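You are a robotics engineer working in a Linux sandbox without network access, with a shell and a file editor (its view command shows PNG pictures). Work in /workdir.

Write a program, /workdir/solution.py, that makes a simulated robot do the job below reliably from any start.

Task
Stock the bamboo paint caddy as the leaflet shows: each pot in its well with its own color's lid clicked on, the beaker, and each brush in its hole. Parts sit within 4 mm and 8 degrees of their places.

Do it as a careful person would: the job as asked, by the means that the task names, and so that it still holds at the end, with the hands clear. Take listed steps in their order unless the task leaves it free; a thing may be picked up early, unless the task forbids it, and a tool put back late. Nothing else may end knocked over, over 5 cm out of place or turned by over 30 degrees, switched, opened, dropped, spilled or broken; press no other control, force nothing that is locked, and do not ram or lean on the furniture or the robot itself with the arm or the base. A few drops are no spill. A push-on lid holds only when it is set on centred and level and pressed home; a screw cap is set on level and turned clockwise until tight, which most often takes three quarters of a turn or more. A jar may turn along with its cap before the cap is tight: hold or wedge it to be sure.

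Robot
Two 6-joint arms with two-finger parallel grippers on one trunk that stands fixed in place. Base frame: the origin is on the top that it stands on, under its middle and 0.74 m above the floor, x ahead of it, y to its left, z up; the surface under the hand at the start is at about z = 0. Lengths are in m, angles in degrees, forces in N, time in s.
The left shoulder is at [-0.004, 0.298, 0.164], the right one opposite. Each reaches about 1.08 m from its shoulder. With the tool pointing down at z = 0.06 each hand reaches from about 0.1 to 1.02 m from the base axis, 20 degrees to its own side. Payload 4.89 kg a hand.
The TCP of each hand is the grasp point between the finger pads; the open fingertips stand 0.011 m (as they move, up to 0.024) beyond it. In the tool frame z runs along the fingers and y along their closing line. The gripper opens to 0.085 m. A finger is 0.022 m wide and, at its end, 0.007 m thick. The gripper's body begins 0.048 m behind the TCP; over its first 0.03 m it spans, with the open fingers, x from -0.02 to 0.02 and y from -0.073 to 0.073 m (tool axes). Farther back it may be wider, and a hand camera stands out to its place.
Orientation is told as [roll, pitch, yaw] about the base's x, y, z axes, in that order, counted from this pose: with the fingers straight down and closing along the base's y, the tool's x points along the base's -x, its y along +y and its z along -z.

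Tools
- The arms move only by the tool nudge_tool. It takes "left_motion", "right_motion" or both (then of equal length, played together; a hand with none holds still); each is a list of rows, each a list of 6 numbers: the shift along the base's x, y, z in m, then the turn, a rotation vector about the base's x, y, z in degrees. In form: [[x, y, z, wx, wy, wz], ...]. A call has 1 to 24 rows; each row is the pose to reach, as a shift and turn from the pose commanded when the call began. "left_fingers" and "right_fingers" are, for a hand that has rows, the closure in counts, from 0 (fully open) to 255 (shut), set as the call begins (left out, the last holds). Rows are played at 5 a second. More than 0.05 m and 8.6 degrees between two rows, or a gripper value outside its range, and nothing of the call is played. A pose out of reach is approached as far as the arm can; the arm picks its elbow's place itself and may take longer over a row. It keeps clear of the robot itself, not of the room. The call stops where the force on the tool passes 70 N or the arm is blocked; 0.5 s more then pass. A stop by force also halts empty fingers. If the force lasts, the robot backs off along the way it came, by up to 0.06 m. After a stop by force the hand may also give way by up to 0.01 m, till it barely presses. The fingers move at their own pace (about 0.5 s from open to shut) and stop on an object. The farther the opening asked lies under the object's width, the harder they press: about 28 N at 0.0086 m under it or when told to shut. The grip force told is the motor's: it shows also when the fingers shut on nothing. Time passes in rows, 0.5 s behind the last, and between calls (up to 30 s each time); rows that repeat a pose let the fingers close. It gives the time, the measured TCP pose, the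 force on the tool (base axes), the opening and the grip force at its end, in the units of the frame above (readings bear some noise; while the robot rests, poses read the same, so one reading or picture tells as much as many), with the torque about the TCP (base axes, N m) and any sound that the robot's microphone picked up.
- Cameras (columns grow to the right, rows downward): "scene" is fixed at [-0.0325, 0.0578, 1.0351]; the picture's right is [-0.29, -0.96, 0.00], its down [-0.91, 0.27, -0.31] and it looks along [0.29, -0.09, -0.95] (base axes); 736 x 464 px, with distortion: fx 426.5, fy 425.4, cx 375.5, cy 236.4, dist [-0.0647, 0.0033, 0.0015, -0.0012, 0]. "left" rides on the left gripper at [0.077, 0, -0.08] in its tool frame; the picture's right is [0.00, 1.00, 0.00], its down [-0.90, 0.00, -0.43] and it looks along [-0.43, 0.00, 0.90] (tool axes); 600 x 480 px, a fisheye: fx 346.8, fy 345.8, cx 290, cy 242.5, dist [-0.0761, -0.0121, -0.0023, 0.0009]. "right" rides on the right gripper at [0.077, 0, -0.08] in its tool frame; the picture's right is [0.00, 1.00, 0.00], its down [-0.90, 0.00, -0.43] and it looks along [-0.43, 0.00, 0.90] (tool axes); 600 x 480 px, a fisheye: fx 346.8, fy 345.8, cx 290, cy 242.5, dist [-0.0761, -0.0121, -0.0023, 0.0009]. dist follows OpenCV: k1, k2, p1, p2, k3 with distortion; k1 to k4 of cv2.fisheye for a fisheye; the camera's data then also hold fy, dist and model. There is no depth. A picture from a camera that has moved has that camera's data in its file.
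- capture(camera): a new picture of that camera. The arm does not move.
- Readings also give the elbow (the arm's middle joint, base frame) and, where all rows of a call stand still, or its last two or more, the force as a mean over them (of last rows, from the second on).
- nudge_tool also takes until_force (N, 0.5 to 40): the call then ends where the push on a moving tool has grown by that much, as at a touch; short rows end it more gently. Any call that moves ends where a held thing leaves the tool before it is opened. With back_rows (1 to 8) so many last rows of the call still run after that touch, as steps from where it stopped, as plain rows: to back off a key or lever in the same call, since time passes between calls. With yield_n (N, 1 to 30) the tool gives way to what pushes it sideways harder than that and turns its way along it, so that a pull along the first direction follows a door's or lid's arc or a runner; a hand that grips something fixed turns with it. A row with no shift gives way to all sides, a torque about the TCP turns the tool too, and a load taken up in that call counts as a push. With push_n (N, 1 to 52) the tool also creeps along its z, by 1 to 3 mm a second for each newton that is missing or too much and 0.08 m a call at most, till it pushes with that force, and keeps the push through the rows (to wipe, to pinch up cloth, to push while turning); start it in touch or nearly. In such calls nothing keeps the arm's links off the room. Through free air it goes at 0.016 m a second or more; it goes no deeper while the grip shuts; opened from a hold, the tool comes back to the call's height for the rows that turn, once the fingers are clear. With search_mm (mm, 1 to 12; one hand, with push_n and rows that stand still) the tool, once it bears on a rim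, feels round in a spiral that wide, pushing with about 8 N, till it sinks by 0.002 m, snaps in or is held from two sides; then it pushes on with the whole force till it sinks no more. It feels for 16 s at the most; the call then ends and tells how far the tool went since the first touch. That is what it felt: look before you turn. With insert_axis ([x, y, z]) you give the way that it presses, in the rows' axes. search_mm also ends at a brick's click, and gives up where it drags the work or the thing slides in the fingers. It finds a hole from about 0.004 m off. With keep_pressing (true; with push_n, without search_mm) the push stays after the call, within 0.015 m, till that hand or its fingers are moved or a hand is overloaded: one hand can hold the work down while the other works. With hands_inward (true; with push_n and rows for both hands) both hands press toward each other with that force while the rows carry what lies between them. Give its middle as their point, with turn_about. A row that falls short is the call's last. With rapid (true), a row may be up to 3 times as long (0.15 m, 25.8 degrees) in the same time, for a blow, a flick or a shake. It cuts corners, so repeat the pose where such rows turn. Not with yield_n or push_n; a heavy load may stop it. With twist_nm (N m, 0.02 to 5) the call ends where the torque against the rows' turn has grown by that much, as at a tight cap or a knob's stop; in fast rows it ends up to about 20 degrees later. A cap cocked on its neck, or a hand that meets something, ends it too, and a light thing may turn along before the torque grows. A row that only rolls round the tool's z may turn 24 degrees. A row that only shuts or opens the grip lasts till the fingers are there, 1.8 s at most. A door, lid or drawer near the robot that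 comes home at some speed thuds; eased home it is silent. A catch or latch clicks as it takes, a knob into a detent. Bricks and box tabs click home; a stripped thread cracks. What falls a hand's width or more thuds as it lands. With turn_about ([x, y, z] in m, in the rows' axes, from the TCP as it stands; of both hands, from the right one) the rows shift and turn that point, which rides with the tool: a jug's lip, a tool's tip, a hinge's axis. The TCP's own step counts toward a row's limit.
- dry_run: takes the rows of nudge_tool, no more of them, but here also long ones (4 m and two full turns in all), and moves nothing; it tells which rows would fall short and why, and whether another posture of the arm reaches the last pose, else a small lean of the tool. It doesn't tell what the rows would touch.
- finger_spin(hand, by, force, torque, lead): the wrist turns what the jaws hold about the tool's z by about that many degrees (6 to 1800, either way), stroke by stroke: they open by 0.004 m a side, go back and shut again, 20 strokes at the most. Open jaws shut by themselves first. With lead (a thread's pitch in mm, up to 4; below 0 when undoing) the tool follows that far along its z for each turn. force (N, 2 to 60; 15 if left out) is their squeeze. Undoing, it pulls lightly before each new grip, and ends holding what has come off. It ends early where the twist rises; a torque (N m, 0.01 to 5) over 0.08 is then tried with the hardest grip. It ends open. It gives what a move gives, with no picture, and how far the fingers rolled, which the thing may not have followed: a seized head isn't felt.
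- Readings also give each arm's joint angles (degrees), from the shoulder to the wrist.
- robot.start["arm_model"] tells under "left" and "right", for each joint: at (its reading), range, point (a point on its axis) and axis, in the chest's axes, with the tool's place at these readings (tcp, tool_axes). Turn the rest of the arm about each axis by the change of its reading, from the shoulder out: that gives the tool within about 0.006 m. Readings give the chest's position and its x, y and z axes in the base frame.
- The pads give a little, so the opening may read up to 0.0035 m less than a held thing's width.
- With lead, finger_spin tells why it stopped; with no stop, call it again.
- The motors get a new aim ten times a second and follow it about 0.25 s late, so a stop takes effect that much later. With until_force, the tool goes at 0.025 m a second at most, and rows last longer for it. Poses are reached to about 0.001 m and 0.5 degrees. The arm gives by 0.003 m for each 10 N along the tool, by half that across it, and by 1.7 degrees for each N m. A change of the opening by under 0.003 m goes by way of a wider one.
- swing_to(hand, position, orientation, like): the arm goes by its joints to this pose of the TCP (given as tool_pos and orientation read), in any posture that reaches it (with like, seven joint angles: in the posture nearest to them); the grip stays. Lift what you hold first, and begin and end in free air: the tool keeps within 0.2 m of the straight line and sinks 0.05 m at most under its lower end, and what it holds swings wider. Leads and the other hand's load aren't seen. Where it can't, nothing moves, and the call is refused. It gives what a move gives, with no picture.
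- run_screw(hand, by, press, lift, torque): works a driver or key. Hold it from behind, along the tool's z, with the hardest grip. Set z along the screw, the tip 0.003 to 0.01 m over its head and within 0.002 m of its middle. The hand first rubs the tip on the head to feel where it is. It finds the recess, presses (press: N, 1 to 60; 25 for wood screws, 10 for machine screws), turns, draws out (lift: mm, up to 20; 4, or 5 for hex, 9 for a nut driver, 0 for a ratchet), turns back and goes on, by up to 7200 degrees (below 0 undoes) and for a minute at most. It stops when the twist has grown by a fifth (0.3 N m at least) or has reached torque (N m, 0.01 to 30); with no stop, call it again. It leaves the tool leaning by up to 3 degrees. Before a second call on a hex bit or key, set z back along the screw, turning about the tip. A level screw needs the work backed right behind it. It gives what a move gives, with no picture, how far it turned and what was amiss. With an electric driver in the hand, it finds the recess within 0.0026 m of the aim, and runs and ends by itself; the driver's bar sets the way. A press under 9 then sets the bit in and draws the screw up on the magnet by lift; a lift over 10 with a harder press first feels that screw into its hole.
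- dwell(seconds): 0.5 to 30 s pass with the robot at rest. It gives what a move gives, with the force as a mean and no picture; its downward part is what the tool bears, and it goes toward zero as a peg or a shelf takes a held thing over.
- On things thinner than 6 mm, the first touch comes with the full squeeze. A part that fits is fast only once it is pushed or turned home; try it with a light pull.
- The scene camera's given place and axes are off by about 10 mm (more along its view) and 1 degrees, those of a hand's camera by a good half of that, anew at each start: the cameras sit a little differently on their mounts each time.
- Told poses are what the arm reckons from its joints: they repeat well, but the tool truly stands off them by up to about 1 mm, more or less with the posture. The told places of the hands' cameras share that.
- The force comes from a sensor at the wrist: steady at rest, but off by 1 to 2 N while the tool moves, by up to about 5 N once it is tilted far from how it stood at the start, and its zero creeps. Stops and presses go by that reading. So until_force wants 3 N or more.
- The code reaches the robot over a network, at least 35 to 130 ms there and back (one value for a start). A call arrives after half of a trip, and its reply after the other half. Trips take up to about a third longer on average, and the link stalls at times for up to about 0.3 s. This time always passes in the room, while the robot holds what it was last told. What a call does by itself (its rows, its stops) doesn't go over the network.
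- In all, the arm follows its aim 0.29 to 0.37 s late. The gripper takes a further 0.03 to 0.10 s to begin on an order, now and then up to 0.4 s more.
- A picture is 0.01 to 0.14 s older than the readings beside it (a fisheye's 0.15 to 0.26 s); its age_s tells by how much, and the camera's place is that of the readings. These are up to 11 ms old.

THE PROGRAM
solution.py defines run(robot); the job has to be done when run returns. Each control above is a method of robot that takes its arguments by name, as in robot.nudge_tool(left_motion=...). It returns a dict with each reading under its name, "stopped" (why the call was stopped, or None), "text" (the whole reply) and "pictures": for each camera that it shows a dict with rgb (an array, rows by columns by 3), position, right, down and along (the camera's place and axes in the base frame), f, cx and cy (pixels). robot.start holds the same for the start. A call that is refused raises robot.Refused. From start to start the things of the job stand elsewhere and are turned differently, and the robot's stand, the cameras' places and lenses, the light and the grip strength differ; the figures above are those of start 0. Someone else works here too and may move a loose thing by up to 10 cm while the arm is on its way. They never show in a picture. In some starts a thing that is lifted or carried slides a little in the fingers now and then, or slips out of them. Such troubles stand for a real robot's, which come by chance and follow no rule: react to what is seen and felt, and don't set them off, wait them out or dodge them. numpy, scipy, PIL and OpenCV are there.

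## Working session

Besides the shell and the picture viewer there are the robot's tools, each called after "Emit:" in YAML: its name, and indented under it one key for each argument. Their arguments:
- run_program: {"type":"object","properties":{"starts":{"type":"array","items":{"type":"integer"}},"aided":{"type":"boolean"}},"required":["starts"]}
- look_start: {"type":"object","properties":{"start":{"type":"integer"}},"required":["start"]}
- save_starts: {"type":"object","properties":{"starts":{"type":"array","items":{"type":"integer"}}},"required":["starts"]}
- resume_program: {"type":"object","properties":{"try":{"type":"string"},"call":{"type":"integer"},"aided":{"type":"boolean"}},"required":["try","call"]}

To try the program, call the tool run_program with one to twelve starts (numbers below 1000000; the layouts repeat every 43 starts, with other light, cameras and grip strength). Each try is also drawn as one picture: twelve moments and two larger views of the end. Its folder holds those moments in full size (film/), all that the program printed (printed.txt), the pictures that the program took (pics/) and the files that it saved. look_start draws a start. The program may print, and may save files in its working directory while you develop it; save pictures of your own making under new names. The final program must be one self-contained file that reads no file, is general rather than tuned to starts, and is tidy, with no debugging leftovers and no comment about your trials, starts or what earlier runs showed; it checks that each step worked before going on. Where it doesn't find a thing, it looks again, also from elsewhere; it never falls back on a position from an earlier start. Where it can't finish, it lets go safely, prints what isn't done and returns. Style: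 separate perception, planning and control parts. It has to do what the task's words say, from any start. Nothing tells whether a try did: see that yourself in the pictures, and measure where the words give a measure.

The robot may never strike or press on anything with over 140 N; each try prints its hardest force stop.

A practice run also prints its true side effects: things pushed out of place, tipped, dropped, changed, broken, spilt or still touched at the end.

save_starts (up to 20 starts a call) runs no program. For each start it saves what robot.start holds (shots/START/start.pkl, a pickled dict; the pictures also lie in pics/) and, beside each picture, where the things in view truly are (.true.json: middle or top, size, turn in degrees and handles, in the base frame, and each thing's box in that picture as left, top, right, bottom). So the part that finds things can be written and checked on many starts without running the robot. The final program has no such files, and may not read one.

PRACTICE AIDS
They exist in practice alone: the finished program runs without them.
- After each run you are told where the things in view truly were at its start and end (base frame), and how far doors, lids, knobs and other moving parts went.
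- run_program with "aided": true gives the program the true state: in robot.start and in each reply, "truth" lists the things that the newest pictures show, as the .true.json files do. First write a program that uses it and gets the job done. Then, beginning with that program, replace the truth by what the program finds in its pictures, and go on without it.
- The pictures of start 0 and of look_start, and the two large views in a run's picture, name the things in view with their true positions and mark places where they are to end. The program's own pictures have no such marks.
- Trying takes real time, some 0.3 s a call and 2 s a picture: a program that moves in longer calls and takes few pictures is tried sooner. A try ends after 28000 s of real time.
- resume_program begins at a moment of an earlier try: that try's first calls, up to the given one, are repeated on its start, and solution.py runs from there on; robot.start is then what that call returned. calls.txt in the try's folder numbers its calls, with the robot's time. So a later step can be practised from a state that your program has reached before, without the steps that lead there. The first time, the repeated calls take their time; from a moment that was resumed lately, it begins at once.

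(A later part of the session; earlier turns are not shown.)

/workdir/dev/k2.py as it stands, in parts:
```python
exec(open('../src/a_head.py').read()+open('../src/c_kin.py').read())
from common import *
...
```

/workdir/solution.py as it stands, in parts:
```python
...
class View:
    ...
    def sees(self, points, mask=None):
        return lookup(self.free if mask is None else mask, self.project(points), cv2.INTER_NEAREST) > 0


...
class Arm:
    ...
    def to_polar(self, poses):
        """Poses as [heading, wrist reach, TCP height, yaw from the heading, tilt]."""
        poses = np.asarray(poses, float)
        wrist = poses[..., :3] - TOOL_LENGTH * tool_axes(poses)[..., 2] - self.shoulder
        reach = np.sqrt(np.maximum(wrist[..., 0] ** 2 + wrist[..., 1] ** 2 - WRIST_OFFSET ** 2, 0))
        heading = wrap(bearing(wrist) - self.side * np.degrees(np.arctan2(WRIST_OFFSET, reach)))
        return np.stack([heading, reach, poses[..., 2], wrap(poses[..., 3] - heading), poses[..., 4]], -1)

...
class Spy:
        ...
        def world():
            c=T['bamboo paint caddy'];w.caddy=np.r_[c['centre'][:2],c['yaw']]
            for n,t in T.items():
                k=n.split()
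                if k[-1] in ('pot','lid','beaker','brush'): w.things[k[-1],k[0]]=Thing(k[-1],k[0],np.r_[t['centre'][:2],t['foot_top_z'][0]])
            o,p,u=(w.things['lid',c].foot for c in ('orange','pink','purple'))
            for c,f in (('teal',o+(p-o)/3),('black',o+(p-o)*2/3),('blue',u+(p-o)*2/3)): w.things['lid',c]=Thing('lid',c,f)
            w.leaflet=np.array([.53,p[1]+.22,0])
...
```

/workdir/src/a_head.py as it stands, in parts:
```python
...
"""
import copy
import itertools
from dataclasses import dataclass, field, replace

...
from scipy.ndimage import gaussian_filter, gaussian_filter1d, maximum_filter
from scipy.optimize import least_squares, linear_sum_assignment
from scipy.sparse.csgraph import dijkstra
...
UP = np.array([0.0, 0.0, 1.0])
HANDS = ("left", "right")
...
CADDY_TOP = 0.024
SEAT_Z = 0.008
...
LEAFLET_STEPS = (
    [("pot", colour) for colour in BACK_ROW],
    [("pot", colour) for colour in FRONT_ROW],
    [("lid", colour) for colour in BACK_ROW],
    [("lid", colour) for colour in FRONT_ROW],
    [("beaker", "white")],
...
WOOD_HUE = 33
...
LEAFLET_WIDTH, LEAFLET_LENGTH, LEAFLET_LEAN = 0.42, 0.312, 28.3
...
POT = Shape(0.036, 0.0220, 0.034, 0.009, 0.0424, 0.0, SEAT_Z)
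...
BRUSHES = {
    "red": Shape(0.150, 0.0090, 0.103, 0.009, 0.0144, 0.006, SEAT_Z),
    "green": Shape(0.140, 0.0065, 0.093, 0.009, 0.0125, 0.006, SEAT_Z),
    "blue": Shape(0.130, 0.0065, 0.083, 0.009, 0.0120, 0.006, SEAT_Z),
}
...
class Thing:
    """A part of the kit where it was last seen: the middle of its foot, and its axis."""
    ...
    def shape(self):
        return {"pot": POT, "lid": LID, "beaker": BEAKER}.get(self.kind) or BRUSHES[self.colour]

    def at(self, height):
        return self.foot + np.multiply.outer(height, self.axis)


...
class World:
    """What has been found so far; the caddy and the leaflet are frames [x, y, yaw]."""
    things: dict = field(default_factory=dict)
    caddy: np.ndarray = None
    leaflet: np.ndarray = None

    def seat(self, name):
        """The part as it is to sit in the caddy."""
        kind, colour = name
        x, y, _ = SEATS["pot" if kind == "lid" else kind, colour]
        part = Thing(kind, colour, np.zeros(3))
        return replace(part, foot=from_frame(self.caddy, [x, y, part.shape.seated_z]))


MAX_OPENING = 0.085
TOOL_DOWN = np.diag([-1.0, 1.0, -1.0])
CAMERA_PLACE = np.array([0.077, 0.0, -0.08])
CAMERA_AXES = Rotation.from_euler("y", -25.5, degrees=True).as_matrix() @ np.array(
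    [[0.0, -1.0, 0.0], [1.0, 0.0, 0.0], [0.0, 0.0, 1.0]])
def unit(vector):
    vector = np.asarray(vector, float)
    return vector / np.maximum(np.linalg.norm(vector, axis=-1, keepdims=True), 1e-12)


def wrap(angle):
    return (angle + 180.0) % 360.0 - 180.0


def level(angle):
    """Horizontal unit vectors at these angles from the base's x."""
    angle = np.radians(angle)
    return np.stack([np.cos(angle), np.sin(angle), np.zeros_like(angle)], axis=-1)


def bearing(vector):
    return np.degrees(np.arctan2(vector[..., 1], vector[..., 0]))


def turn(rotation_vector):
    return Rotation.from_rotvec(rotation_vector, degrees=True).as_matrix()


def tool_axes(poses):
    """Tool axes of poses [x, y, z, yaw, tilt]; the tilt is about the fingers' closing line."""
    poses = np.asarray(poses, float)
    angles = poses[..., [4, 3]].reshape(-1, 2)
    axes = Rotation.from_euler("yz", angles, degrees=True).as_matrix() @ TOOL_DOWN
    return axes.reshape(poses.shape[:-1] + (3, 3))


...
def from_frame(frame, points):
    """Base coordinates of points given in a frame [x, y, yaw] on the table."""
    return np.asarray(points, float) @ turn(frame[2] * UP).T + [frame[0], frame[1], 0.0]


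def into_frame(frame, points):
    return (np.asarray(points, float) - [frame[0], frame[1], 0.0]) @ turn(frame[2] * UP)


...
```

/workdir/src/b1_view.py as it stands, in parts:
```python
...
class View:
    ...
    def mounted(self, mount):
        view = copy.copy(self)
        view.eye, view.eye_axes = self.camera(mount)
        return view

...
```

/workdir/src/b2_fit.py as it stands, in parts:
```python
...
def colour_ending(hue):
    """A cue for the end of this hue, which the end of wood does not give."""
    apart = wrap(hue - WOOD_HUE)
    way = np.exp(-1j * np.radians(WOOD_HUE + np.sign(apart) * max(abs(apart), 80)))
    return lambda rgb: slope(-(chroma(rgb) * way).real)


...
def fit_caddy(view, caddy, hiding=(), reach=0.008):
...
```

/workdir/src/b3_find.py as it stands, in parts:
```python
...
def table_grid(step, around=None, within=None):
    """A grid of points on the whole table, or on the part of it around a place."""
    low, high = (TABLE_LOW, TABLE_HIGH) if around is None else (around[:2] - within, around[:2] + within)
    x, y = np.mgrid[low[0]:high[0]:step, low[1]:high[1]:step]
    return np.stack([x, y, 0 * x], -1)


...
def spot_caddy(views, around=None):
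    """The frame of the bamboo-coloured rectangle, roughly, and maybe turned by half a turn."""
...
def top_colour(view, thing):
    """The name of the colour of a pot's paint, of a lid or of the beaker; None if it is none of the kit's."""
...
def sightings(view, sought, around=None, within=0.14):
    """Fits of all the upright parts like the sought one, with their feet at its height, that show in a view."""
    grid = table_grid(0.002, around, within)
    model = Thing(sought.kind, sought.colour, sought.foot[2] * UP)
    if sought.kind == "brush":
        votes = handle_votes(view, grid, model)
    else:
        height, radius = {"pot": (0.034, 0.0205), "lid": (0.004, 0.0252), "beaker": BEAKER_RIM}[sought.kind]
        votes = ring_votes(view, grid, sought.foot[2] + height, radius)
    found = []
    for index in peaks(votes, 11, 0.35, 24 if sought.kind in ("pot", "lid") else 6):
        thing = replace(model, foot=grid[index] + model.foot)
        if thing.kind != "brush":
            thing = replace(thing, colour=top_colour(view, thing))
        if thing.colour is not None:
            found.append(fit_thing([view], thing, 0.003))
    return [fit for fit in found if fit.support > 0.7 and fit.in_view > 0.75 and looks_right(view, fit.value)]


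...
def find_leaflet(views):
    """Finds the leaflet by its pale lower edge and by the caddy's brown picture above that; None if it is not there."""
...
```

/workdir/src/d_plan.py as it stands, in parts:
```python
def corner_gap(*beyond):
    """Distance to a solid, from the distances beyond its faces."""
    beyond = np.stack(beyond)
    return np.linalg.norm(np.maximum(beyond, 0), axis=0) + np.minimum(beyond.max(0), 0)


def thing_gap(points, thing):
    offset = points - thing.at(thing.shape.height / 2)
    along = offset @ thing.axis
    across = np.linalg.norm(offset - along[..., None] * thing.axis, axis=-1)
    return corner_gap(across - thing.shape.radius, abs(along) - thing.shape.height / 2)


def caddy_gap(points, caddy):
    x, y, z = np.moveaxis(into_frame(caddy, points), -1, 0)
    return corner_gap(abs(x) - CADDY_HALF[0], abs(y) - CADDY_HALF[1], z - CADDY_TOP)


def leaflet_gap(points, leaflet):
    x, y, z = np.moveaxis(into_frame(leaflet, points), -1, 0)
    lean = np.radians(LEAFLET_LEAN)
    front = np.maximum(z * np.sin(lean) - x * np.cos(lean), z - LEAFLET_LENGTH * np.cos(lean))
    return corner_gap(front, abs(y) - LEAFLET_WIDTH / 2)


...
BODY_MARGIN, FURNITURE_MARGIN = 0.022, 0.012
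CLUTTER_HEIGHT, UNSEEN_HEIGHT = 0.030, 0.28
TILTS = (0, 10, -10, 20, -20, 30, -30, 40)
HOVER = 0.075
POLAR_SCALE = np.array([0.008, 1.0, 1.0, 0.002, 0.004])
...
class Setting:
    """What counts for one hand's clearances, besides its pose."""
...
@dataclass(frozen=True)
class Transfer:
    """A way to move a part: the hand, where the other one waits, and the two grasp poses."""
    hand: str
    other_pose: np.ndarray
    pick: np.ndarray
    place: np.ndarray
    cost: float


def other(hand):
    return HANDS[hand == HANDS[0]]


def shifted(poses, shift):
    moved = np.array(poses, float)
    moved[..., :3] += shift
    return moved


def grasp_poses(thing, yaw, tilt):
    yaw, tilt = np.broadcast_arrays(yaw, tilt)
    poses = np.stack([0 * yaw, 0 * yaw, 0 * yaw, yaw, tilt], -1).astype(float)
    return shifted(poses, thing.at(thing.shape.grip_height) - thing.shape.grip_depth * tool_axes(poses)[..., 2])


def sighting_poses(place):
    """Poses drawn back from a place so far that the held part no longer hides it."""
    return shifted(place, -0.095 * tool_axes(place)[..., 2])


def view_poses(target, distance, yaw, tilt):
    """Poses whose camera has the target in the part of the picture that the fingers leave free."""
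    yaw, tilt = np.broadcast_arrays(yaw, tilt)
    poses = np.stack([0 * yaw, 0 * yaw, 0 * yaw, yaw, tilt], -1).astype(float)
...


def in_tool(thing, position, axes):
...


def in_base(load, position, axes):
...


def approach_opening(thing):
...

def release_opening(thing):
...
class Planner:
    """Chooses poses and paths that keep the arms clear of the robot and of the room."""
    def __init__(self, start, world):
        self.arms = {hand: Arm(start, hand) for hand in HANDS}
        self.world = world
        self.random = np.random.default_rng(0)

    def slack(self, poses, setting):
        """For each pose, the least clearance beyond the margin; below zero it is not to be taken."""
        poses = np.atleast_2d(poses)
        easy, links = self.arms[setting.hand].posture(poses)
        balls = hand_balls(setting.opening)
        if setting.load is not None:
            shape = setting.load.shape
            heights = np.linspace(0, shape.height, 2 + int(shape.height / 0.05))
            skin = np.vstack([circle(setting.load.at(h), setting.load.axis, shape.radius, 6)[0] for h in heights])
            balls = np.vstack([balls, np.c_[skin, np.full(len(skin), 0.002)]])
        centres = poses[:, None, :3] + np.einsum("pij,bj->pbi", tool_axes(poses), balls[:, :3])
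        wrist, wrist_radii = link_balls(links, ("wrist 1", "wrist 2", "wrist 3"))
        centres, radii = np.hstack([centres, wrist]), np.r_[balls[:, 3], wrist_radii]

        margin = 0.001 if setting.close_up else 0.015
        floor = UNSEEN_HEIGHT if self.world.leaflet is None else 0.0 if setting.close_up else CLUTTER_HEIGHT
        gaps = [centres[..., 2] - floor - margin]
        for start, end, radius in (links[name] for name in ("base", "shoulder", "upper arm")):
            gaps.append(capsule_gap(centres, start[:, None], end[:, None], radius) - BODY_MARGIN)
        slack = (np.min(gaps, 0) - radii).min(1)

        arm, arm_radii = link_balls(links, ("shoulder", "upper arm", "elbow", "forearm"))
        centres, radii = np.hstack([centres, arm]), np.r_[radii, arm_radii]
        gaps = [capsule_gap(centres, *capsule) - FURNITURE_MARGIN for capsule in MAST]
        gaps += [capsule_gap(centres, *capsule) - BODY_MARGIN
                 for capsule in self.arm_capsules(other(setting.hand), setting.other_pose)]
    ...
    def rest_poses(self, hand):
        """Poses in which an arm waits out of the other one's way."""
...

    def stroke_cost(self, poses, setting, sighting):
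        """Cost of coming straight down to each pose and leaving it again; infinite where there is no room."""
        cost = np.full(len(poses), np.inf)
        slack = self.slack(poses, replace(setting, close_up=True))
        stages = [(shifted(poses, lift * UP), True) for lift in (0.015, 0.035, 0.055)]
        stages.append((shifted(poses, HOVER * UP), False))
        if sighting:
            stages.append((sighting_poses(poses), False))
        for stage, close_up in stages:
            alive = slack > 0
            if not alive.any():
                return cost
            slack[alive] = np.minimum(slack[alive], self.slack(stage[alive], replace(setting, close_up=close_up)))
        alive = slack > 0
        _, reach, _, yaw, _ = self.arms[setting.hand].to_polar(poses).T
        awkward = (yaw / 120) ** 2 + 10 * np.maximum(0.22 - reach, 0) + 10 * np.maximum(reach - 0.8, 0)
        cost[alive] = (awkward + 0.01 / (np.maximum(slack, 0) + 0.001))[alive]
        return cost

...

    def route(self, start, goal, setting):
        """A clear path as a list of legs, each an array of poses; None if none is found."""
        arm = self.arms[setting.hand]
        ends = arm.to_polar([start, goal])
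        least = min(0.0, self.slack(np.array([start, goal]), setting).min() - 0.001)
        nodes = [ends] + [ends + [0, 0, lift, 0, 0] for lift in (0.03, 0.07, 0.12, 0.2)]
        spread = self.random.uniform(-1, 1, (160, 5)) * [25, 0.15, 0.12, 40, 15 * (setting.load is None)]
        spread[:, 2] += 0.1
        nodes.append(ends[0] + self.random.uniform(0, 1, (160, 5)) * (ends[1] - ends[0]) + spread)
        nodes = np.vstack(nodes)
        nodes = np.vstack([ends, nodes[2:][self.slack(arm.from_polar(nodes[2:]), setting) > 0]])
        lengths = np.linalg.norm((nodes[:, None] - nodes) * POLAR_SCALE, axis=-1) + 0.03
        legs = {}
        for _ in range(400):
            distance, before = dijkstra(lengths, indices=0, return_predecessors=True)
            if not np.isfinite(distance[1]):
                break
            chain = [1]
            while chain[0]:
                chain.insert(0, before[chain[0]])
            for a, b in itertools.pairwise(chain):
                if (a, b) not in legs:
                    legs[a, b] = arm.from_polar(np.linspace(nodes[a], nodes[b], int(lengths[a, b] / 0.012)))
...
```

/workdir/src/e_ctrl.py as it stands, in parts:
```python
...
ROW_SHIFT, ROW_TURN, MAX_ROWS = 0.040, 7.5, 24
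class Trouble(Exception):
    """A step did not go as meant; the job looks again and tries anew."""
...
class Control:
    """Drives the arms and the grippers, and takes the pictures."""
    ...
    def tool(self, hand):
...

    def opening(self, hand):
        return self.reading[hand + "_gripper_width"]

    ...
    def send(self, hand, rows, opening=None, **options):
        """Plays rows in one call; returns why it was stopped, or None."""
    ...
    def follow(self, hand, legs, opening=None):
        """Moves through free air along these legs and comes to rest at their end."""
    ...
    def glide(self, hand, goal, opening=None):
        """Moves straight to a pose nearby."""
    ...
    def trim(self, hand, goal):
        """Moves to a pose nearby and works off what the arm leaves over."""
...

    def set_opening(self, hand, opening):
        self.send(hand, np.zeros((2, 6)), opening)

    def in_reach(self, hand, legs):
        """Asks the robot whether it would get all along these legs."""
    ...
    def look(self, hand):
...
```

```bash
cd /workdir && python - <<'E'
s=open('src/a_head.py').read()
s=s.replace('''    leaflet: np.ndarray = None

''','''    leaflet: np.ndarray = None
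    seated: set = field(default_factory=set)

''')
s=s.replace('''part.shape.seated_z]))

''','''part.shape.seated_z]))

    def move_caddy(self, caddy):
        self.caddy = caddy
        self.things.update({name: self.seat(name) for name in self.seated})

''')
s=s.replace('''def wrap(angle):''','''def apart(first, second):
    """The level distance between two places."""
    return np.linalg.norm(np.subtract(first[..., :2], second[..., :2]), axis=-1)


def wrap(angle):''')
open('src/a_head.py','w').write(s)

s=open('src/b2_fit.py').read()
s=s.replace('''    apart = wrap(hue - WOOD_HUE)
    way = np.exp(-1j * np.radians(WOOD_HUE + np.sign(apart) * max(abs(apart), 80)))''','''    off = wrap(hue - WOOD_HUE)
    way = np.exp(-1j * np.radians(WOOD_HUE + np.sign(off) * max(abs(off), 80)))''')
open('src/b2_fit.py','w').write(s)

s=open('src/b3_find.py').read()
s=s.replace('''        if thing.kind != "brush":
            thing = replace(thing, colour=top_colour(view, thing))
''','''        if thing.kind != "brush":
            thing = replace(thing, colour=top_colour(view, thing) if unit(view.eye - thing.foot)[2] > 0.62 else None)
''')
s+='''def agreed(fits):
    """The parts that the sightings agree on best, by name, no two of them at one place."""
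    def weight(thing):
        return sum(fit.support - 0.6 for fit in fits if fit.value.name == thing.name and apart(fit.value.foot, thing.foot) < 0.015)

    things = {}
    for fit in sorted(fits, key=lambda fit: weight(fit.value) + fit.support, reverse=True):
        thing = fit.value
        if weight(thing) > 0.25 and all(apart(thing.foot, known.foot) > 0.032 for known in things.values()):
            things.setdefault(thing.name, thing)
    return things


def confirm(view, thing, reach=0.005):
    """The part as it shows near where it is expected; None if it is not there."""
    fit = fit_thing([view], thing, reach)
    if fit.support > 0.55 and fit.in_view > 0.5 and (thing.kind == "brush" or top_colour(view, fit.value) == thing.colour):
        return fit.value
    return None


def follow_up(view, thing):
    """The part where it is expected, or else where it has been pushed to; None if the view does not show it."""
    found = confirm(view, thing)
    if found is None:
        fits = [fit for fit in sightings(view, thing, thing.foot) if fit.value.name == thing.name]
        found = max(fits, key=lambda fit: fit.support).value if fits else None
    return found


def follow_up_caddy(view, caddy, hiding):
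    """The caddy where it is expected, or else where it has been pushed to; None if the view does not show it."""
    fit = fit_caddy(view, caddy, hiding, 0.004)
    if fit.support > 0.6 and fit.in_view > 0.1:
        return fit.value
    rough = spot_caddy([view], caddy)
    rough[2] = caddy[2] + wrap(2 * (rough[2] - caddy[2])) / 2
    fit = fit_caddy(view, rough, [replace(thing, foot=from_frame(rough, into_frame(caddy, thing.foot))) for thing in hiding], 0.012)
    return fit.value if fit.support > 0.6 and fit.in_view > 0.5 else None


'''
open('src/b3_find.py','w').write(s)

s=open('src/d_plan.py').read()
s=s.replace('''    x, y, z = np.moveaxis(into_frame(leaflet, points), -1, 0)
    lean = np.radians(LEAFLET_LEAN)
    front = np.maximum(z * np.sin(lean) - x * np.cos(lean), z - LEAFLET_LENGTH * np.cos(lean))
    return corner_gap(front, abs(y) - LEAFLET_WIDTH / 2)
''','''    """Distance to the leaflet, to the wall behind it, and to what may stand in line with it at other workplaces."""
    x, y, z = np.moveaxis(into_frame(leaflet, points), -1, 0)
    lean = np.radians(LEAFLET_LEAN)
    front = np.maximum(z * np.sin(lean) - x * np.cos(lean), z - LEAFLET_LENGTH * np.cos(lean))
    return np.minimum(corner_gap(front, np.minimum(abs(y) - LEAFLET_WIDTH / 2, WORKPLACE_HALF - abs(y))), WALL_BEHIND - x)
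''')
s=s.replace('''CLUTTER_HEIGHT, UNSEEN_HEIGHT = 0.030, 0.28
TILTS = (0, 10, -10, 20, -20, 30, -30, 40)
''','''WORKPLACE_HALF, WALL_BEHIND = 0.58, 0.26
TILTS, BRUSH_TILTS = (0, 10, -10, 20, -20, 30, -30, 40), (0, -10, 10, -20, -30)
YAWS = np.arange(-180.0, 180.0, 10.0)
''')
s=s.replace('''    """A way to move a part: the hand, where the other one waits, and the two grasp poses."""
    hand: str
    other_pose: np.ndarray
    pick: np.ndarray
    place: np.ndarray
    cost: float
''','''    """A pose for a hand, with the pose in which the other one waits meanwhile."""
    hand: str
    other_pose: np.ndarray
    pose: np.ndarray
    cost: float
''').replace("class Transfer:","class Reach:")
s=s.replace('''def sighting_poses(''','''def place_poses(load, foot, yaw):
    """Poses in which a held part stands upright with its foot at this place."""
    yaw, tilt = np.broadcast_arrays(yaw, np.degrees(np.arctan2(load.axis[0], -load.axis[2])))
    poses = np.stack([0 * yaw, 0 * yaw, 0 * yaw, yaw, tilt], -1).astype(float)
    return shifted(poses, foot - tool_axes(poses) @ load.foot)


def sighting_poses(''')
s=s.replace('''        self.random = np.random.default_rng(0)
''','''        self.random = np.random.default_rng(0)
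        self.variety = 0.0

    def floor(self, points):
        """The height up to which there may be things that are not known as yet, or not one by one."""
        if self.world.leaflet is None or self.world.caddy is None:
            return 0.28
        if all(("brush", colour) in self.world.things for colour in BRUSHES):
            return 0.03
        return np.where(caddy_gap(points * [1, 1, 0], self.world.caddy) < 0.06, 0.07, 0.16)
''')
s=s.replace('''        floor = UNSEEN_HEIGHT if self.world.leaflet is None else 0.0 if setting.close_up else CLUTTER_HEIGHT
        gaps = [centres[..., 2] - floor - margin]
''','''        gaps = [centres[..., 2] - (0.0 if setting.close_up else self.floor(centres)) - margin]
''')
a=s.index('    def stroke_cost');b=s.index('    def route')
s=s[:a]+'''    def awkwardness(self, hand, poses):
        """A cost for strained postures; after a failure it holds some chance, so that other poses get their turn."""
        _, reach, _, yaw, _ = self.arms[hand].to_polar(poses).T
        chance = self.variety * self.random.uniform(size=len(poses))
        return (yaw / 120) ** 2 + 10 * np.maximum(0.22 - reach, 0) + 10 * np.maximum(reach - 0.8, 0) + chance

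    def stroke_cost(self, poses, setting):
        """Cost of coming straight down to each pose and leaving it again; infinite where there is no room."""
        close_up = replace(setting, close_up=True, load=None)
        stages = [(shifted(poses, lift * UP), close_up) for lift in (0.0, 0.015, 0.035, 0.055)]
        stages.append((shifted(poses, HOVER * UP), replace(setting, load=None)))
        if setting.load is not None:
            stages.append((sighting_poses(poses), setting))
        slack = np.full(len(poses), np.inf)
        for stage, stage_setting in stages:
            alive = slack > 0
            if alive.any():
                slack[alive] = np.minimum(slack[alive], self.slack(stage[alive], stage_setting))
        return np.where(slack > 0, self.awkwardness(setting.hand, poses) + 0.01 / (abs(slack) + 0.001), np.inf)

    def best_reach(self, hands, present, options):
        """The cheapest of the (cost, pose) that options(hand, other pose) yields; None if none has room."""
        best = Reach(None, None, None, np.inf)
        pairs = [(0.3 * rank + 1.5 * (np.linalg.norm((rest - present[other(hand)])[:3]) > 0.02), hand, rest)
                 for hand in hands for rank, rest in enumerate(self.rest_poses(other(hand)))]
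        for bother, hand, rest in sorted(pairs, key=lambda pair: pair[0]):
            bother += self.variety * self.random.uniform()
            waiting = Setting(other(hand), self.rest_poses(hand)[0], MAX_OPENING)
            if bother < best.cost and self.slack(rest, waiting)[0] > 0:
                for cost, pose in options(hand, rest):
                    if bother + cost < best.cost:
                        best = Reach(hand, rest, pose, bother + cost)
        return best if best.hand else None

    def viewpoint(self, hands, present, target, distance, yaw):
        """Where to look at a target from, if possible at this distance and this yaw from the arm's heading."""
        turned, farther, tilts = (grid.ravel() for grid in np.meshgrid(np.arange(-60.0, 61.0, 15.0), (0, 0.04, 0.09, 0.15), TILTS))

        def options(hand, rest):
            heading = bearing(target - self.arms[hand].shoulder)
            poses = view_poses(target, distance + farther[:, None], heading + yaw + turned, tilts)
            cost = abs(turned) / 25 + 20 * farther + abs(tilts) / 10 + 0.3 * self.awkwardness(hand, poses)
            cost[self.slack(poses, Setting(hand, rest, MAX_OPENING)) < 0.003] = np.inf
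            yield cost.min(), poses[cost.argmin()]

        return self.best_reach(hands, present, options)

    def place_options(self, load, foot, hand, rest):
        poses = place_poses(load, foot, YAWS)
        ignore = (load.name, ("pot", load.colour)) if load.kind == "lid" else (load.name,)
        cost = self.stroke_cost(poses, Setting(hand, rest, release_opening(load), load, ignore))
        yield cost.min(), poses[cost.argmin()]

    def place(self, hand, present, load, foot):
        """How to set a held part down at a place."""
        return self.best_reach([hand], present, functools.partial(self.place_options, load, foot))

    def pick(self, present, thing, foot):
        """How to grasp a part so that the same hand can set it down at a place."""
        def options(hand, rest):
            least = np.inf
            for tilt in BRUSH_TILTS if thing.kind == "brush" else TILTS:
                if abs(tilt) / 4 > least:
                    return
                poses = grasp_poses(thing, YAWS, tilt)
                cost = abs(tilt) / 4 + self.stroke_cost(poses, Setting(hand, rest, approach_opening(thing), ignore=(thing.name,)))
                if cost.min() < least:
                    pose = poses[cost.argmin()]
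                    place_cost, _ = next(self.place_options(in_tool(thing, pose[:3], tool_axes(pose)), foot, hand, rest))
                    least = min(least, cost.min() + place_cost)
                    yield cost.min() + place_cost, pose

        return self.best_reach(HANDS, present, options)

    def free_spots(self, near):
        """Places on the table with no known thing close by, the nearest first."""
        spots = table_grid(0.04, self.world.caddy, 0.36).reshape(-1, 3)
        gaps = [thing_gap(spots, thing) for thing in self.world.things.values()]
        gaps += [caddy_gap(spots, self.world.caddy), -into_frame(self.world.leaflet, spots)[:, 0], spots[:, 0] - 0.12]
        spots = spots[np.min(gaps, 0) > 0.06]
        return spots[np.argsort(apart(spots, near) + apart(spots, self.world.caddy))]

'''+s[b:]
s=s.replace('''    def route(self, start, goal, setting):
        """A clear path as a list of legs, each an array of poses; None if none is found."""''','''    def route(self, start, goal, setting, detour):
        """A clear path as a list of legs, each an array of poses; None if none is found.
        With a detour above zero it is not the shortest one, but one by chance."""''')
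s=s.replace('''        legs = {}
        for _ in range(400):
            distance, before = dijkstra(lengths, indices''','''        tolls = np.exp(detour * self.random.uniform(size=lengths.shape))
        legs = {}
        for _ in range(400):
            distance, before = dijkstra(lengths * tolls, indices''')
open('src/d_plan.py','w').write(s)
s=open('src/a_head.py').read().replace('import itertools\n','import functools\nimport itertools\n').replace(", linear_sum_assignment","")
open('src/a_head.py','w').write(s)

s=open('src/e_ctrl.py').read()
s=s.replace('''    def set_opening(''','''    def rise(self, hand, height):
        self.glide(hand, shifted(self.pose(hand), height * UP))

    def lower(self, hand, depth, force, pace):
        """Goes down by a depth at most, by pace a row; tells whether that ended at a touch of this force."""
        depths = np.linspace(0, depth, min(MAX_ROWS, int(depth / pace) + 1) + 1)[1:]
        return self.send(hand, np.outer(depths, [0, 0, -1, 0, 0, 0]), until_force=force) is not None

    def heard_click(self):
        return any(sound in self.reading["text"].partition("heard:")[2] for sound in ("snap", "click"))

    def set_opening(''')
s=s.replace('''    def opening(self, hand):''','''    def poses(self):
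        return {hand: self.pose(hand) for hand in HANDS}

    def opening(self, hand):''')
open('src/e_ctrl.py','w').write(s)
E
cat > src/f_job.py <<'E'
# ======================================================================================
# The job
# ======================================================================================

FIRST_LOOKS = [
    ("right", (0.45, -0.40, 0.33, 0, 10)), ("left", (0.50, -0.08, 0.33, 0, 0)), ("left", (0.33, -0.10, 0.33, 0, 20)),
    ("left", (0.50, 0.20, 0.33, 0, 0)), ("left", (0.33, 0.18, 0.33, 0, 20)), ("right", (0.55, -0.25, 0.42, 0, 10)),
    ("right", (0.50, -0.55, 0.42, 0, 10)), ("left", (0.50, 0.00, 0.48, 0, 15)),
]
CALIBRATION_LOOKS = [(0.0, 0.30, 0), (-0.04, 0.22, -100), (0.0, 0.18, 0), (0.04, 0.22, 100), (0.0, 0.28, 50), (0.0, 0.28, -50)]
ATTEMPTS = 6
SQUEEZE = 0.008
TOUCH, LID_PRESS = 4.0, 9.0


class Workplace:
    """Moves the hands about and keeps what is known of the things up to date."""

    def __init__(self, robot):
        self.world = World()
        self.control = Control(robot)
        self.planner = Planner(robot.start, self.world)
        self.hand = HANDS[0]
        self.load = None

    def travel(self, hand, goal, opening=None, onward=None):
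        """Brings a hand to a pose by a clear path; a further pose is checked for reach as well."""
        load = self.load if hand == self.hand else None
        setting = Setting(hand, self.control.pose(other(hand)), max(opening or 0, self.control.opening(hand)),
                          load, (load.name,) if load else ())
        for detour in (0, 2, 4):
            legs = self.planner.route(self.control.pose(hand), np.array(goal, float), setting, detour)
            if legs and self.control.in_reach(hand, legs + ([] if onward is None else [onward])):
                self.control.follow(hand, legs, opening)
                return
        raise Trouble(f"the {hand} hand has no clear path")

    def work_with(self, hand, other_pose):
        """Makes this the working hand, with the other one waiting in that pose."""
        if np.linalg.norm((self.control.pose(other(hand)) - other_pose)[:3]) > 0.02:
            try:
                self.travel(other(hand), other_pose)
            except Trouble:
                self.travel(hand, self.planner.rest_poses(hand)[0])
                self.travel(other(hand), other_pose)
        self.hand = hand

    def look_at(self, target, distance, yaw=0, hands=HANDS):
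        reach = self.planner.viewpoint([self.hand] if self.load else hands, self.control.poses(), target, distance, yaw)
        if reach is None:
            raise Trouble("there is no place to look from")
        self.work_with(reach.hand, reach.other_pose)
        self.travel(self.hand, reach.pose, None if self.load else MAX_OPENING)
        return self.control.look(self.hand)

    def survey(self):
        """Finds the leaflet and the caddy from high up, calibrates both cameras on the caddy, and finds the parts."""
        for hand in HANDS:
            self.control.rise(hand, max(0.0, 0.34 - self.control.pose(hand)[2]))
        looks, uncalibrated = [], list(HANDS)
        for hand, pose in FIRST_LOOKS:
            with contextlib.suppress(Trouble):
                self.work_with(hand, self.planner.rest_poses(other(hand))[0])
                self.travel(hand, pose)
                looks.append((hand, self.control.look(hand)))
                views = [view for _, view in looks]
                self.world.leaflet = find_leaflet(views) if len(views) >= 3 else None
                while self.world.leaflet is not None and uncalibrated:
                    self.world.caddy = spot_caddy(views)
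                    looks += [(uncalibrated[0], view) for view in self.calibrate(uncalibrated[0])]
                    del uncalibrated[0]
            if not uncalibrated:
                break
        else:
            raise Trouble("the leaflet or the caddy was not found")
        views = [view.mounted(self.control.mounts[hand]) for hand, view in looks]
        leaflet = find_leaflet(views)
        self.world.leaflet = self.world.leaflet if leaflet is None else leaflet
        self.search(sum(LEAFLET_STEPS, []), self.world.caddy, views)

    def calibrate(self, hand):
        views = []
        for along, distance, yaw in CALIBRATION_LOOKS:
            with contextlib.suppress(Trouble):
                views.append(self.look_at(from_frame(self.world.caddy, [along, 0, CADDY_TOP]), distance, yaw, [hand]))
            fit = calibrate(views, self.world.caddy) if len(views) >= 4 else None
            if fit is not None and fit.support > 0.85:
                self.world.caddy, self.control.mounts[hand] = fit.value
                return views
        raise Trouble(f"the {hand} camera's views of the caddy do not agree")

    def sight(self, view, names):
        """Sightings of these parts, other than in the leaflet's pictures."""
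        models = {(kind, colour if kind == "brush" else None) for kind, colour in names}
        models = [Thing(*name, Thing(*name, UP).shape.stock_z * UP) for name in models]
        return [fit for model in models for fit in sightings(view, model) if leaflet_gap(fit.value.foot, self.world.leaflet) > 0]

    def search(self, names, around, views=()):
        """Looks over the table, outward from a place, till these parts are found."""
        views = list(views)
        fits = [fit for view in views for fit in self.sight(view, names)]
        targets = from_frame(self.world.leaflet, [(x, y, 0) for x in (-0.40, -0.20, 0.0) for y in (-0.4, -0.2, 0.0, 0.2, 0.4)])
        targets = sorted(targets, key=lambda target: apart(target, around))
        for yaw, target in itertools.product((0, 70), [around * [1, 1, 0]] + targets):
            if agreed(fits).keys() >= set(names):
                break
            if yaw or sum(view.sees(target) and unit(view.eye - target)[2] > 0.85 for view in views) < 2:
                with contextlib.suppress(Trouble):
                    views.append(self.look_at(target, 0.36, yaw))
                    fits += self.sight(views[-1], names)
        self.world.things.update({name: thing for name, thing in agreed(fits).items() if name in names})

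    def notice(self, view, around):
        """Takes note of loose parts near a place that are no longer where they were."""
        for name, thing in self.world.things.items():
            if name not in self.world.seated and apart(thing.foot, around) < 0.2 and thing.kind in ("pot", "beaker"):
                self.world.things[name] = follow_up(view, thing) or thing

    def check_caddy(self, view):
        """Measures the caddy anew; trouble if it is not where the move was planned for."""
        hiding = [self.world.things[name] for name in self.world.seated] + ([self.held()] if self.load else [])
        before = self.world.caddy
        caddy = follow_up_caddy(view, before, hiding)
        if caddy is None:
            self.find_caddy()
            raise Trouble("the caddy was not where it had been")
        self.world.move_caddy(caddy)
        if apart(caddy, before) > 0.006 or abs(caddy[2] - before[2]) > 3:
            raise Trouble("the caddy has moved")

    def find_caddy(self):
        hiding = [self.world.things[name] for name in self.world.seated]
        for distance, yaw in ((0.38, 0), (0.42, 70), (0.42, -70)):
            view = self.look_at(from_frame(self.world.caddy, CADDY_TOP * UP), distance, yaw)
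            caddy = follow_up_caddy(view, self.world.caddy, hiding)
            if caddy is not None:
                self.world.move_caddy(caddy)
                return view
        raise Trouble("the caddy was not found")

    def held(self):
        return in_base(self.load, *self.control.tool(self.hand))


class Job(Workplace):
    """The leaflet's steps: each part is fetched, seated and checked, and tried anew after trouble."""

    def fetch(self, name, foot):
        """Grasps a part in a way that lets it be set down at a place, and lifts it."""
        thing = self.world.things[name]
        reach = self.planner.pick(self.control.poses(), thing, foot)
        if reach is None:
            raise Trouble("there is no room to grasp it")
        hand, yaw, tilt = reach.hand, *reach.pose[3:]
        self.work_with(hand, reach.other_pose)
        self.travel(hand, shifted(reach.pose, HOVER * UP), approach_opening(thing), reach.pose)

        view = self.control.look(hand)
        self.notice(view, thing.foot)
        found = follow_up(view, thing)
        if found is None:
            self.search([name], thing.foot)
            raise Trouble("it was not where it had been")
        self.world.things[name] = found
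        setting = Setting(hand, reach.other_pose, approach_opening(thing), ignore=(name,), close_up=True)
        if apart(found.foot, thing.foot) > 0.012 or self.planner.slack(grasp_poses(found, yaw, tilt), setting)[0] < -0.001:
            raise Trouble("it needs another approach")

        self.control.glide(hand, shifted(grasp_poses(found, yaw, tilt), 0.028 * UP))
        fit = fit_thing([self.control.look(hand)], found, 0.003)
        if fit.support < 0.5 or apart(fit.value.foot, found.foot) > 0.004:
            raise Trouble("it moved while the hand came down")
        pick = grasp_poses(fit.value, yaw, tilt)
        self.control.trim(hand, shifted(pick, 0.028 * UP))
        if self.control.lower(hand, self.control.pose(hand)[2] - pick[2], 6.0, 0.005):
            raise Trouble("the fingers met something on their way down")

        self.control.set_opening(hand, thing.shape.grip_width - SQUEEZE)
        self.load = in_tool(fit.value, *self.control.tool(hand))
        self.check_grip()
        self.control.rise(hand, HOVER)

    def check_grip(self):
        if abs(self.control.opening(self.hand) - self.load.shape.grip_width) > 0.0055:
            self.load = None
            raise Trouble("the fingers do not hold it")

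    def measure_load(self, view, reach, rise):
        """Measures how the held part sits in the fingers."""
        self.check_grip()
        fit = fit_thing([view], self.held(), reach, rise, 5.0, sunk=False)
        if fit.support < 0.6:
            fit = max(fit, fit_thing([view], self.held(), 0.010, 0.008, 12.0, sunk=False), key=lambda fit: fit.support)
        if fit.support < 0.45:
            raise Trouble("it cannot be made out in the fingers")
        self.load = in_tool(fit.value, view.position, view.axes)

    def carry(self, foot):
        """Brings the held part over a place and looks at both; returns the view and the yaw to set it down with."""
        reach = self.planner.place(self.hand, self.control.poses(), self.load, foot)
        if reach is None:
            raise Trouble("there is no room to set it down")
        self.work_with(self.hand, reach.other_pose)
        self.travel(self.hand, sighting_poses(reach.pose), onward=reach.pose)
        view = self.control.look(self.hand)
        self.measure_load(view, 0.005, 0.001 if self.load.kind == "brush" else 0.004)
        if abs(reach.pose[4]) > 5:
            self.control.glide(self.hand, place_poses(self.load, foot + HOVER * UP, reach.pose[3]))
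        return view, reach.pose[3]

    def seat(self):
        """Sets the held part into its well or hole, or clicks the held lid onto its pot."""
        hand, name = self.hand, self.load.name
        view, yaw = self.carry(self.world.seat(name).foot)
        self.check_caddy(view)
        foot = self.world.seat(name).foot
        is_lid = self.load.kind == "lid"
        if is_lid:
            pot = confirm(view, self.world.seat(("pot", self.load.colour)), 0.003)
            if pot is None:
                raise Trouble("its pot does not show in its well")
            foot = np.r_[pot.at(POT.height)[:2], foot[2]]
        lead = 0.012 if is_lid else CADDY_TOP - SEAT_Z + 0.006
        rise = 0.001 if self.load.kind == "brush" else 0.003

        for dither in (0.0, 0.0, 0.0015, -0.0015):
            above = foot + lead * UP + dither * level(yaw)
            self.control.trim(hand, place_poses(self.load, above, yaw))
            self.measure_load(self.control.look(hand), 0.003, rise)
            self.control.trim(hand, place_poses(self.load, above, yaw))
            touched = self.control.lower(hand, lead + 0.006, LID_PRESS if is_lid else TOUCH, 0.002)
            clicked = self.control.heard_click()
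            self.check_grip()
            short = self.held().foot[2] - foot[2]
            if clicked if is_lid else touched and short < 0.006:
                self.release(foot)
                return
            if self.load.kind == "brush" and touched:
                resting = replace(self.held(), foot=np.r_[self.held().foot[:2], CADDY_TOP])
                self.load, rise = in_tool(resting, *self.control.tool(hand)), 0.0003
            self.control.rise(hand, max(lead - short, 0.004))
        raise Trouble("it does not go home")

    def set_aside(self, foot):
        """Stands the held part on the table."""
        _, yaw = self.carry(foot)
        self.control.glide(self.hand, place_poses(self.load, foot + 0.03 * UP, yaw))
        self.control.lower(self.hand, 0.036, TOUCH, 0.003)
        self.release(self.held().foot)

    def release(self, foot):
        load, self.load = self.load, None
        self.world.things[load.name] = Thing(*load.name, foot)
        self.control.set_opening(self.hand, release_opening(load))
        self.control.rise(self.hand, HOVER)

    def shows_seated(self, view, name):
        seat = self.world.seat(name)
        found = confirm(view, seat, 0.003)
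        return found is not None and apart(found.at(seat.shape.height / 2), seat.foot) < 0.003

    def relay_spot(self, name):
        """A free place to which a part can be brought, and from which it can be brought to its seat."""
        thing, present = self.world.things[name], self.control.poses()
        for spot in self.planner.free_spots(thing.foot)[:40:2]:
            if self.planner.pick(present, thing, spot) and self.planner.pick(present, Thing(*name, spot), self.world.seat(name).foot):
                return spot
        raise Trouble("neither hand can bring it to its place")

    def attempt(self, name):
        if self.load is None:
            if name not in self.world.things:
                raise Trouble("it was not found")
            seat = self.world.seat(name).foot
            if self.planner.pick(self.control.poses(), self.world.things[name], seat) is None:
                spot = self.relay_spot(name)
                self.fetch(name, spot)
                self.set_aside(spot)
            self.fetch(name, seat)
        self.seat()
        if not self.shows_seated(self.control.look(self.hand), name):
            raise Trouble("it does not show in its place")
        self.world.seated.add(name)

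    def back_off(self):
        """Lifts the working hand clear after trouble, and finds out whether it still holds its part."""
        with contextlib.suppress(Trouble):
            if self.load:
                self.check_grip()
        setting = Setting(self.hand, self.control.pose(other(self.hand)), self.control.opening(self.hand), self.load,
                          (self.load.name,) if self.load else ())
        lifts = np.arange(0.0, 0.12, 0.02)
        clear = self.planner.slack(shifted(np.tile(self.control.pose(self.hand), (len(lifts), 1)), np.outer(lifts, UP)), setting)
        with contextlib.suppress(Trouble):
            self.control.rise(self.hand, lifts[np.minimum(clear, 0).argmax()])

    def stock(self, name):
        for attempt in range(ATTEMPTS):
            self.planner.variety = 1.5 * max(0, attempt - 1)
            try:
                self.attempt(name)
                return
            except Trouble as trouble:
                print(f"{name[1]} {name[0]}: {trouble}")
                self.back_off()
        if self.load:
            self.set_aside(self.planner.free_spots(self.held().foot)[0])

    def work(self):
        self.survey()
        for kind, colour in sum(LEAFLET_STEPS, []):
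            if kind != "lid" or ("pot", colour) in self.world.seated:
                self.stock((kind, colour))

    def clear_hands(self):
        for hand in (self.hand, other(self.hand)):
            with contextlib.suppress(Trouble):
                self.travel(hand, self.planner.rest_poses(hand)[0])


def run(robot):
    job = Job(robot)
    try:
        job.work()
    except Trouble as trouble:
        print(f"Stopped: {trouble}")
    job.clear_hands()
    missing = [f"{colour} {kind}" for kind, colour in sum(LEAFLET_STEPS, []) if (kind, colour) not in job.world.seated]
    print("Not done: " + ", ".join(missing) if missing else "The caddy is stocked.")
E
sed -i 's/^import copy/import contextlib\nimport copy/' src/a_head.py
cat > dev/spy.py <<'E'


import pickle as _pickle, time as _time, traceback as _tb, builtins as _b
np.set_printoptions(precision=1,suppress=True,linewidth=250)
_LOG=None
def log(*a): _b.print('   #',*a,file=_LOG,flush=True)
def print(*a): log('PRINT',*a); _b.print(*a)
class Spy:
    """development wrapper: logs every call"""
    def __init__(s,r):
        global _LOG
        s.r=r; s.start=r.start; s.Refused=r.Refused; s.n=0; s.f=open('spy.pkl','wb'); _LOG=s.t=open('spy.txt','w'); s.job=None
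        _pickle.dump(dict(n=0,name='start',args={},reply=r.start),s.f)
    def __getattr__(s,name):
        def call(**a):
            try: r=getattr(s.r,name)(**a)
            except s.r.Refused as e:
                _b.print(s.n,name,'REFUSED',e,file=s.t,flush=True); raise
            s.n+=1;j=s.job;st=None
            if name=='capture':
                T=lambda t:t and (t.kind,t.colour,t.foot,t.axis);h=a['camera']
                st=dict(hand=h,tool=j.control.tool(h),opening=j.control.opening(h),mounts=dict(j.control.mounts),casts=dict(j.control.casts),load=T(j.load),things=[T(t) for t in j.world.things.values()],caddy=j.world.caddy,leaflet=j.world.leaflet,seated=set(j.world.seated),where=[f.name for f in _tb.extract_stack()[-5:-2]])
            _pickle.dump(dict(n=s.n,name=name,args=a,reply=r,state=st),s.f); s.f.flush()
            ex=[l for l in r['text'].split('\n') if not l.startswith(('left_','right_','chest','t:','left joints','right joints','taken','every row','truth'))]
            h='left' if 'left_motion' in a else 'right'
            if name=='nudge_tool': _b.print(s.n,r['t'],h[0],len(a[h+'_motion']),r[h+'_tool_pos'],r[h+'_orientation'],'F',r[h+'_force'],'w',r[h+'_gripper_width'],r[h+'_grip_force'],*ex,file=s.t,flush=True)
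            else: _b.print(s.n,name,*(st['where'] if st else ex),file=s.t,flush=True)
            return r
        return call
def _wrap(cls,name,after):
    f=getattr(cls,name)
    def g(self,*a,**k):
        r=f(self,*a,**k); after(self,a,r); return r
    g.__name__=name; setattr(cls,name,g)
_wrap(Job,'__init__',lambda j,a,r:setattr(a[0],'job',j))
_wrap(Job,'measure_load',lambda j,a,r:log('load',j.load.name,j.load.foot*1e3,np.degrees(j.load.axis[:2])))
_wrap(Job,'check_caddy',lambda j,a,r:log('caddy',j.world.caddy*[1e3,1e3,1]))
_wrap(Job,'stock',lambda j,a,r:log('STOCKED',a,a[0] in j.world.seated,round(_time.process_time())))
_wrap(Job,'survey',lambda j,a,r:log('SURVEY',j.world.caddy*[1e3,1e3,1],j.world.leaflet*[1e3,1e3,1],len(j.world.things),[m*[1e3,1e3,1e3,1,1,1] for m in j.control.mounts.values()],round(_time.process_time())))
_fit_thing=fit_thing
def fit_thing(views,thing,*a,**k):
    f=_fit_thing(views,thing,*a,**k);w=[x.name for x in _tb.extract_stack()[-5:-1]]
    if 'sightings' not in w and 'notice' not in w: log('fit',w[-1],thing.name,f.value.foot*1e3,(f.value.foot-thing.foot)*1e3,np.degrees(f.value.axis[:2]),f'sup {f.support:.2f} view {f.in_view:.2f}')
    return f
_run=run
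def run(robot):
    _run(Spy(robot))
E
cat > mk.sh <<'E'
#!/bin/sh
# mk.sh [final] : builds solution.py
cd /workdir; if [ "$1" = final ]; then cat src/*.py > solution.py; else cat src/*.py dev/spy.py $1 > solution.py; fi; python -c "import ast;ast.parse(open('solution.py').read())"; wc -l solution.py
E
mv mk.sh dev/; sh dev/mk.sh; python -c "import solution"; rm -rf __pycache__; df -h /workdir | tail -1
```

```text
1619 solution.py
/dev/vda        252G  2.2G   79G   3% /
```

```bash
cd /workdir && wc -l src/*
```

```text
  207 src/a_head.py
   90 src/b1_view.py
  218 src/b2_fit.py
  217 src/b3_find.py
   94 src/c_kin.py
  290 src/d_plan.py
  127 src/e_ctrl.py
  329 src/f_job.py
 1572 total
```

Emit:
run_program:
  starts: [0]
  aided: true

```text
start 0: the program ran to its end; ended at 746 s after 504 calls; force stops 0; side effects: none; picture: runs/011_start0/film.png
truly, at the start (base frame, m): bamboo paint caddy middle [0.41, -0.05, 0.012], turned 77.0 degrees; yellow paint pot middle [0.249, 0.071, 0.018], turned -78.0 degrees; orange paint pot middle [0.237, 0.304, 0.018], turned -122.0 degrees; pink paint pot middle [0.593, 0.225, 0.018], turned -83.0 degrees; purple paint pot middle [0.177, -0.133, 0.018], turned -173.0 degrees; blue paint pot middle [0.361, 0.171, 0.018], turned -24.0 degrees; teal paint pot middle [0.497, 0.205, 0.018], turned 124.0 degrees; black paint pot middle [0.397, 0.3, 0.018], turned 132.0 degrees; white beaker middle [0.177, 0.197, 0.031], turned 93.0 degrees; red mop brush middle [0.397, -0.432, 0.081], turned -91.0 degrees; green filbert brush middle [0.337, -0.431, 0.076], turned -91.0 degrees; blue detail brush middle [0.457, -0.433, 0.071], turned -91.0 degrees; yellow pot lid middle [0.33, -0.357, 0.024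], turned -87.0 degrees; orange pot lid middle [0.248, -0.283, 0.024], turned -87.0 degrees; pink pot lid middle [0.482, -0.27, 0.024], turned -87.0 degrees; purple pot lid middle [0.252, -0.361, 0.024], turned -87.0 degrees
truly, at the end (base frame, m): bamboo paint caddy middle [0.41, -0.05, 0.012], turned 77.0 degrees; yellow paint pot middle [0.419, -0.181, 0.026], turned -107.0 degrees; orange paint pot middle [0.434, -0.118, 0.026], turned -162.0 degrees; pink paint pot middle [0.449, -0.054, 0.026], turned -149.0 degrees; purple paint pot middle [0.465, 0.009, 0.026], turned 177.0 degrees; blue paint pot middle [0.349, -0.164, 0.026], turned -55.0 degrees; teal paint pot middle [0.364, -0.1, 0.026], turned 114.0 degrees; black paint pot middle [0.379, -0.036, 0.026], turned 103.0 degrees; white beaker middle [0.394, 0.029, 0.039], turned 43.0 degrees; red mop brush middle [0.396, 0.091, 0.083], turned -50.0 degrees; green filbert brush middle [0.442, 0.08, 0.078], turned -61.0 degrees; blue detail brush middle [0.486, 0.069, 0.073], turned -21.0 degrees; yellow pot lid middle [0.419, -0.181, 0.043], turned -106.0 degrees; orange pot lid middle [0.434, -0.118, 0.043], turned -87.0 degrees; pink pot lid middle [0.449, -0.054, 0.043], turned -106.0 degrees; purple pot lid middle [0.465, 0.009, 0.043], turned -96.0 degrees
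pink pot: it moved while the hand came down
pink pot: it needs another approach
The caddy is stocked.
```

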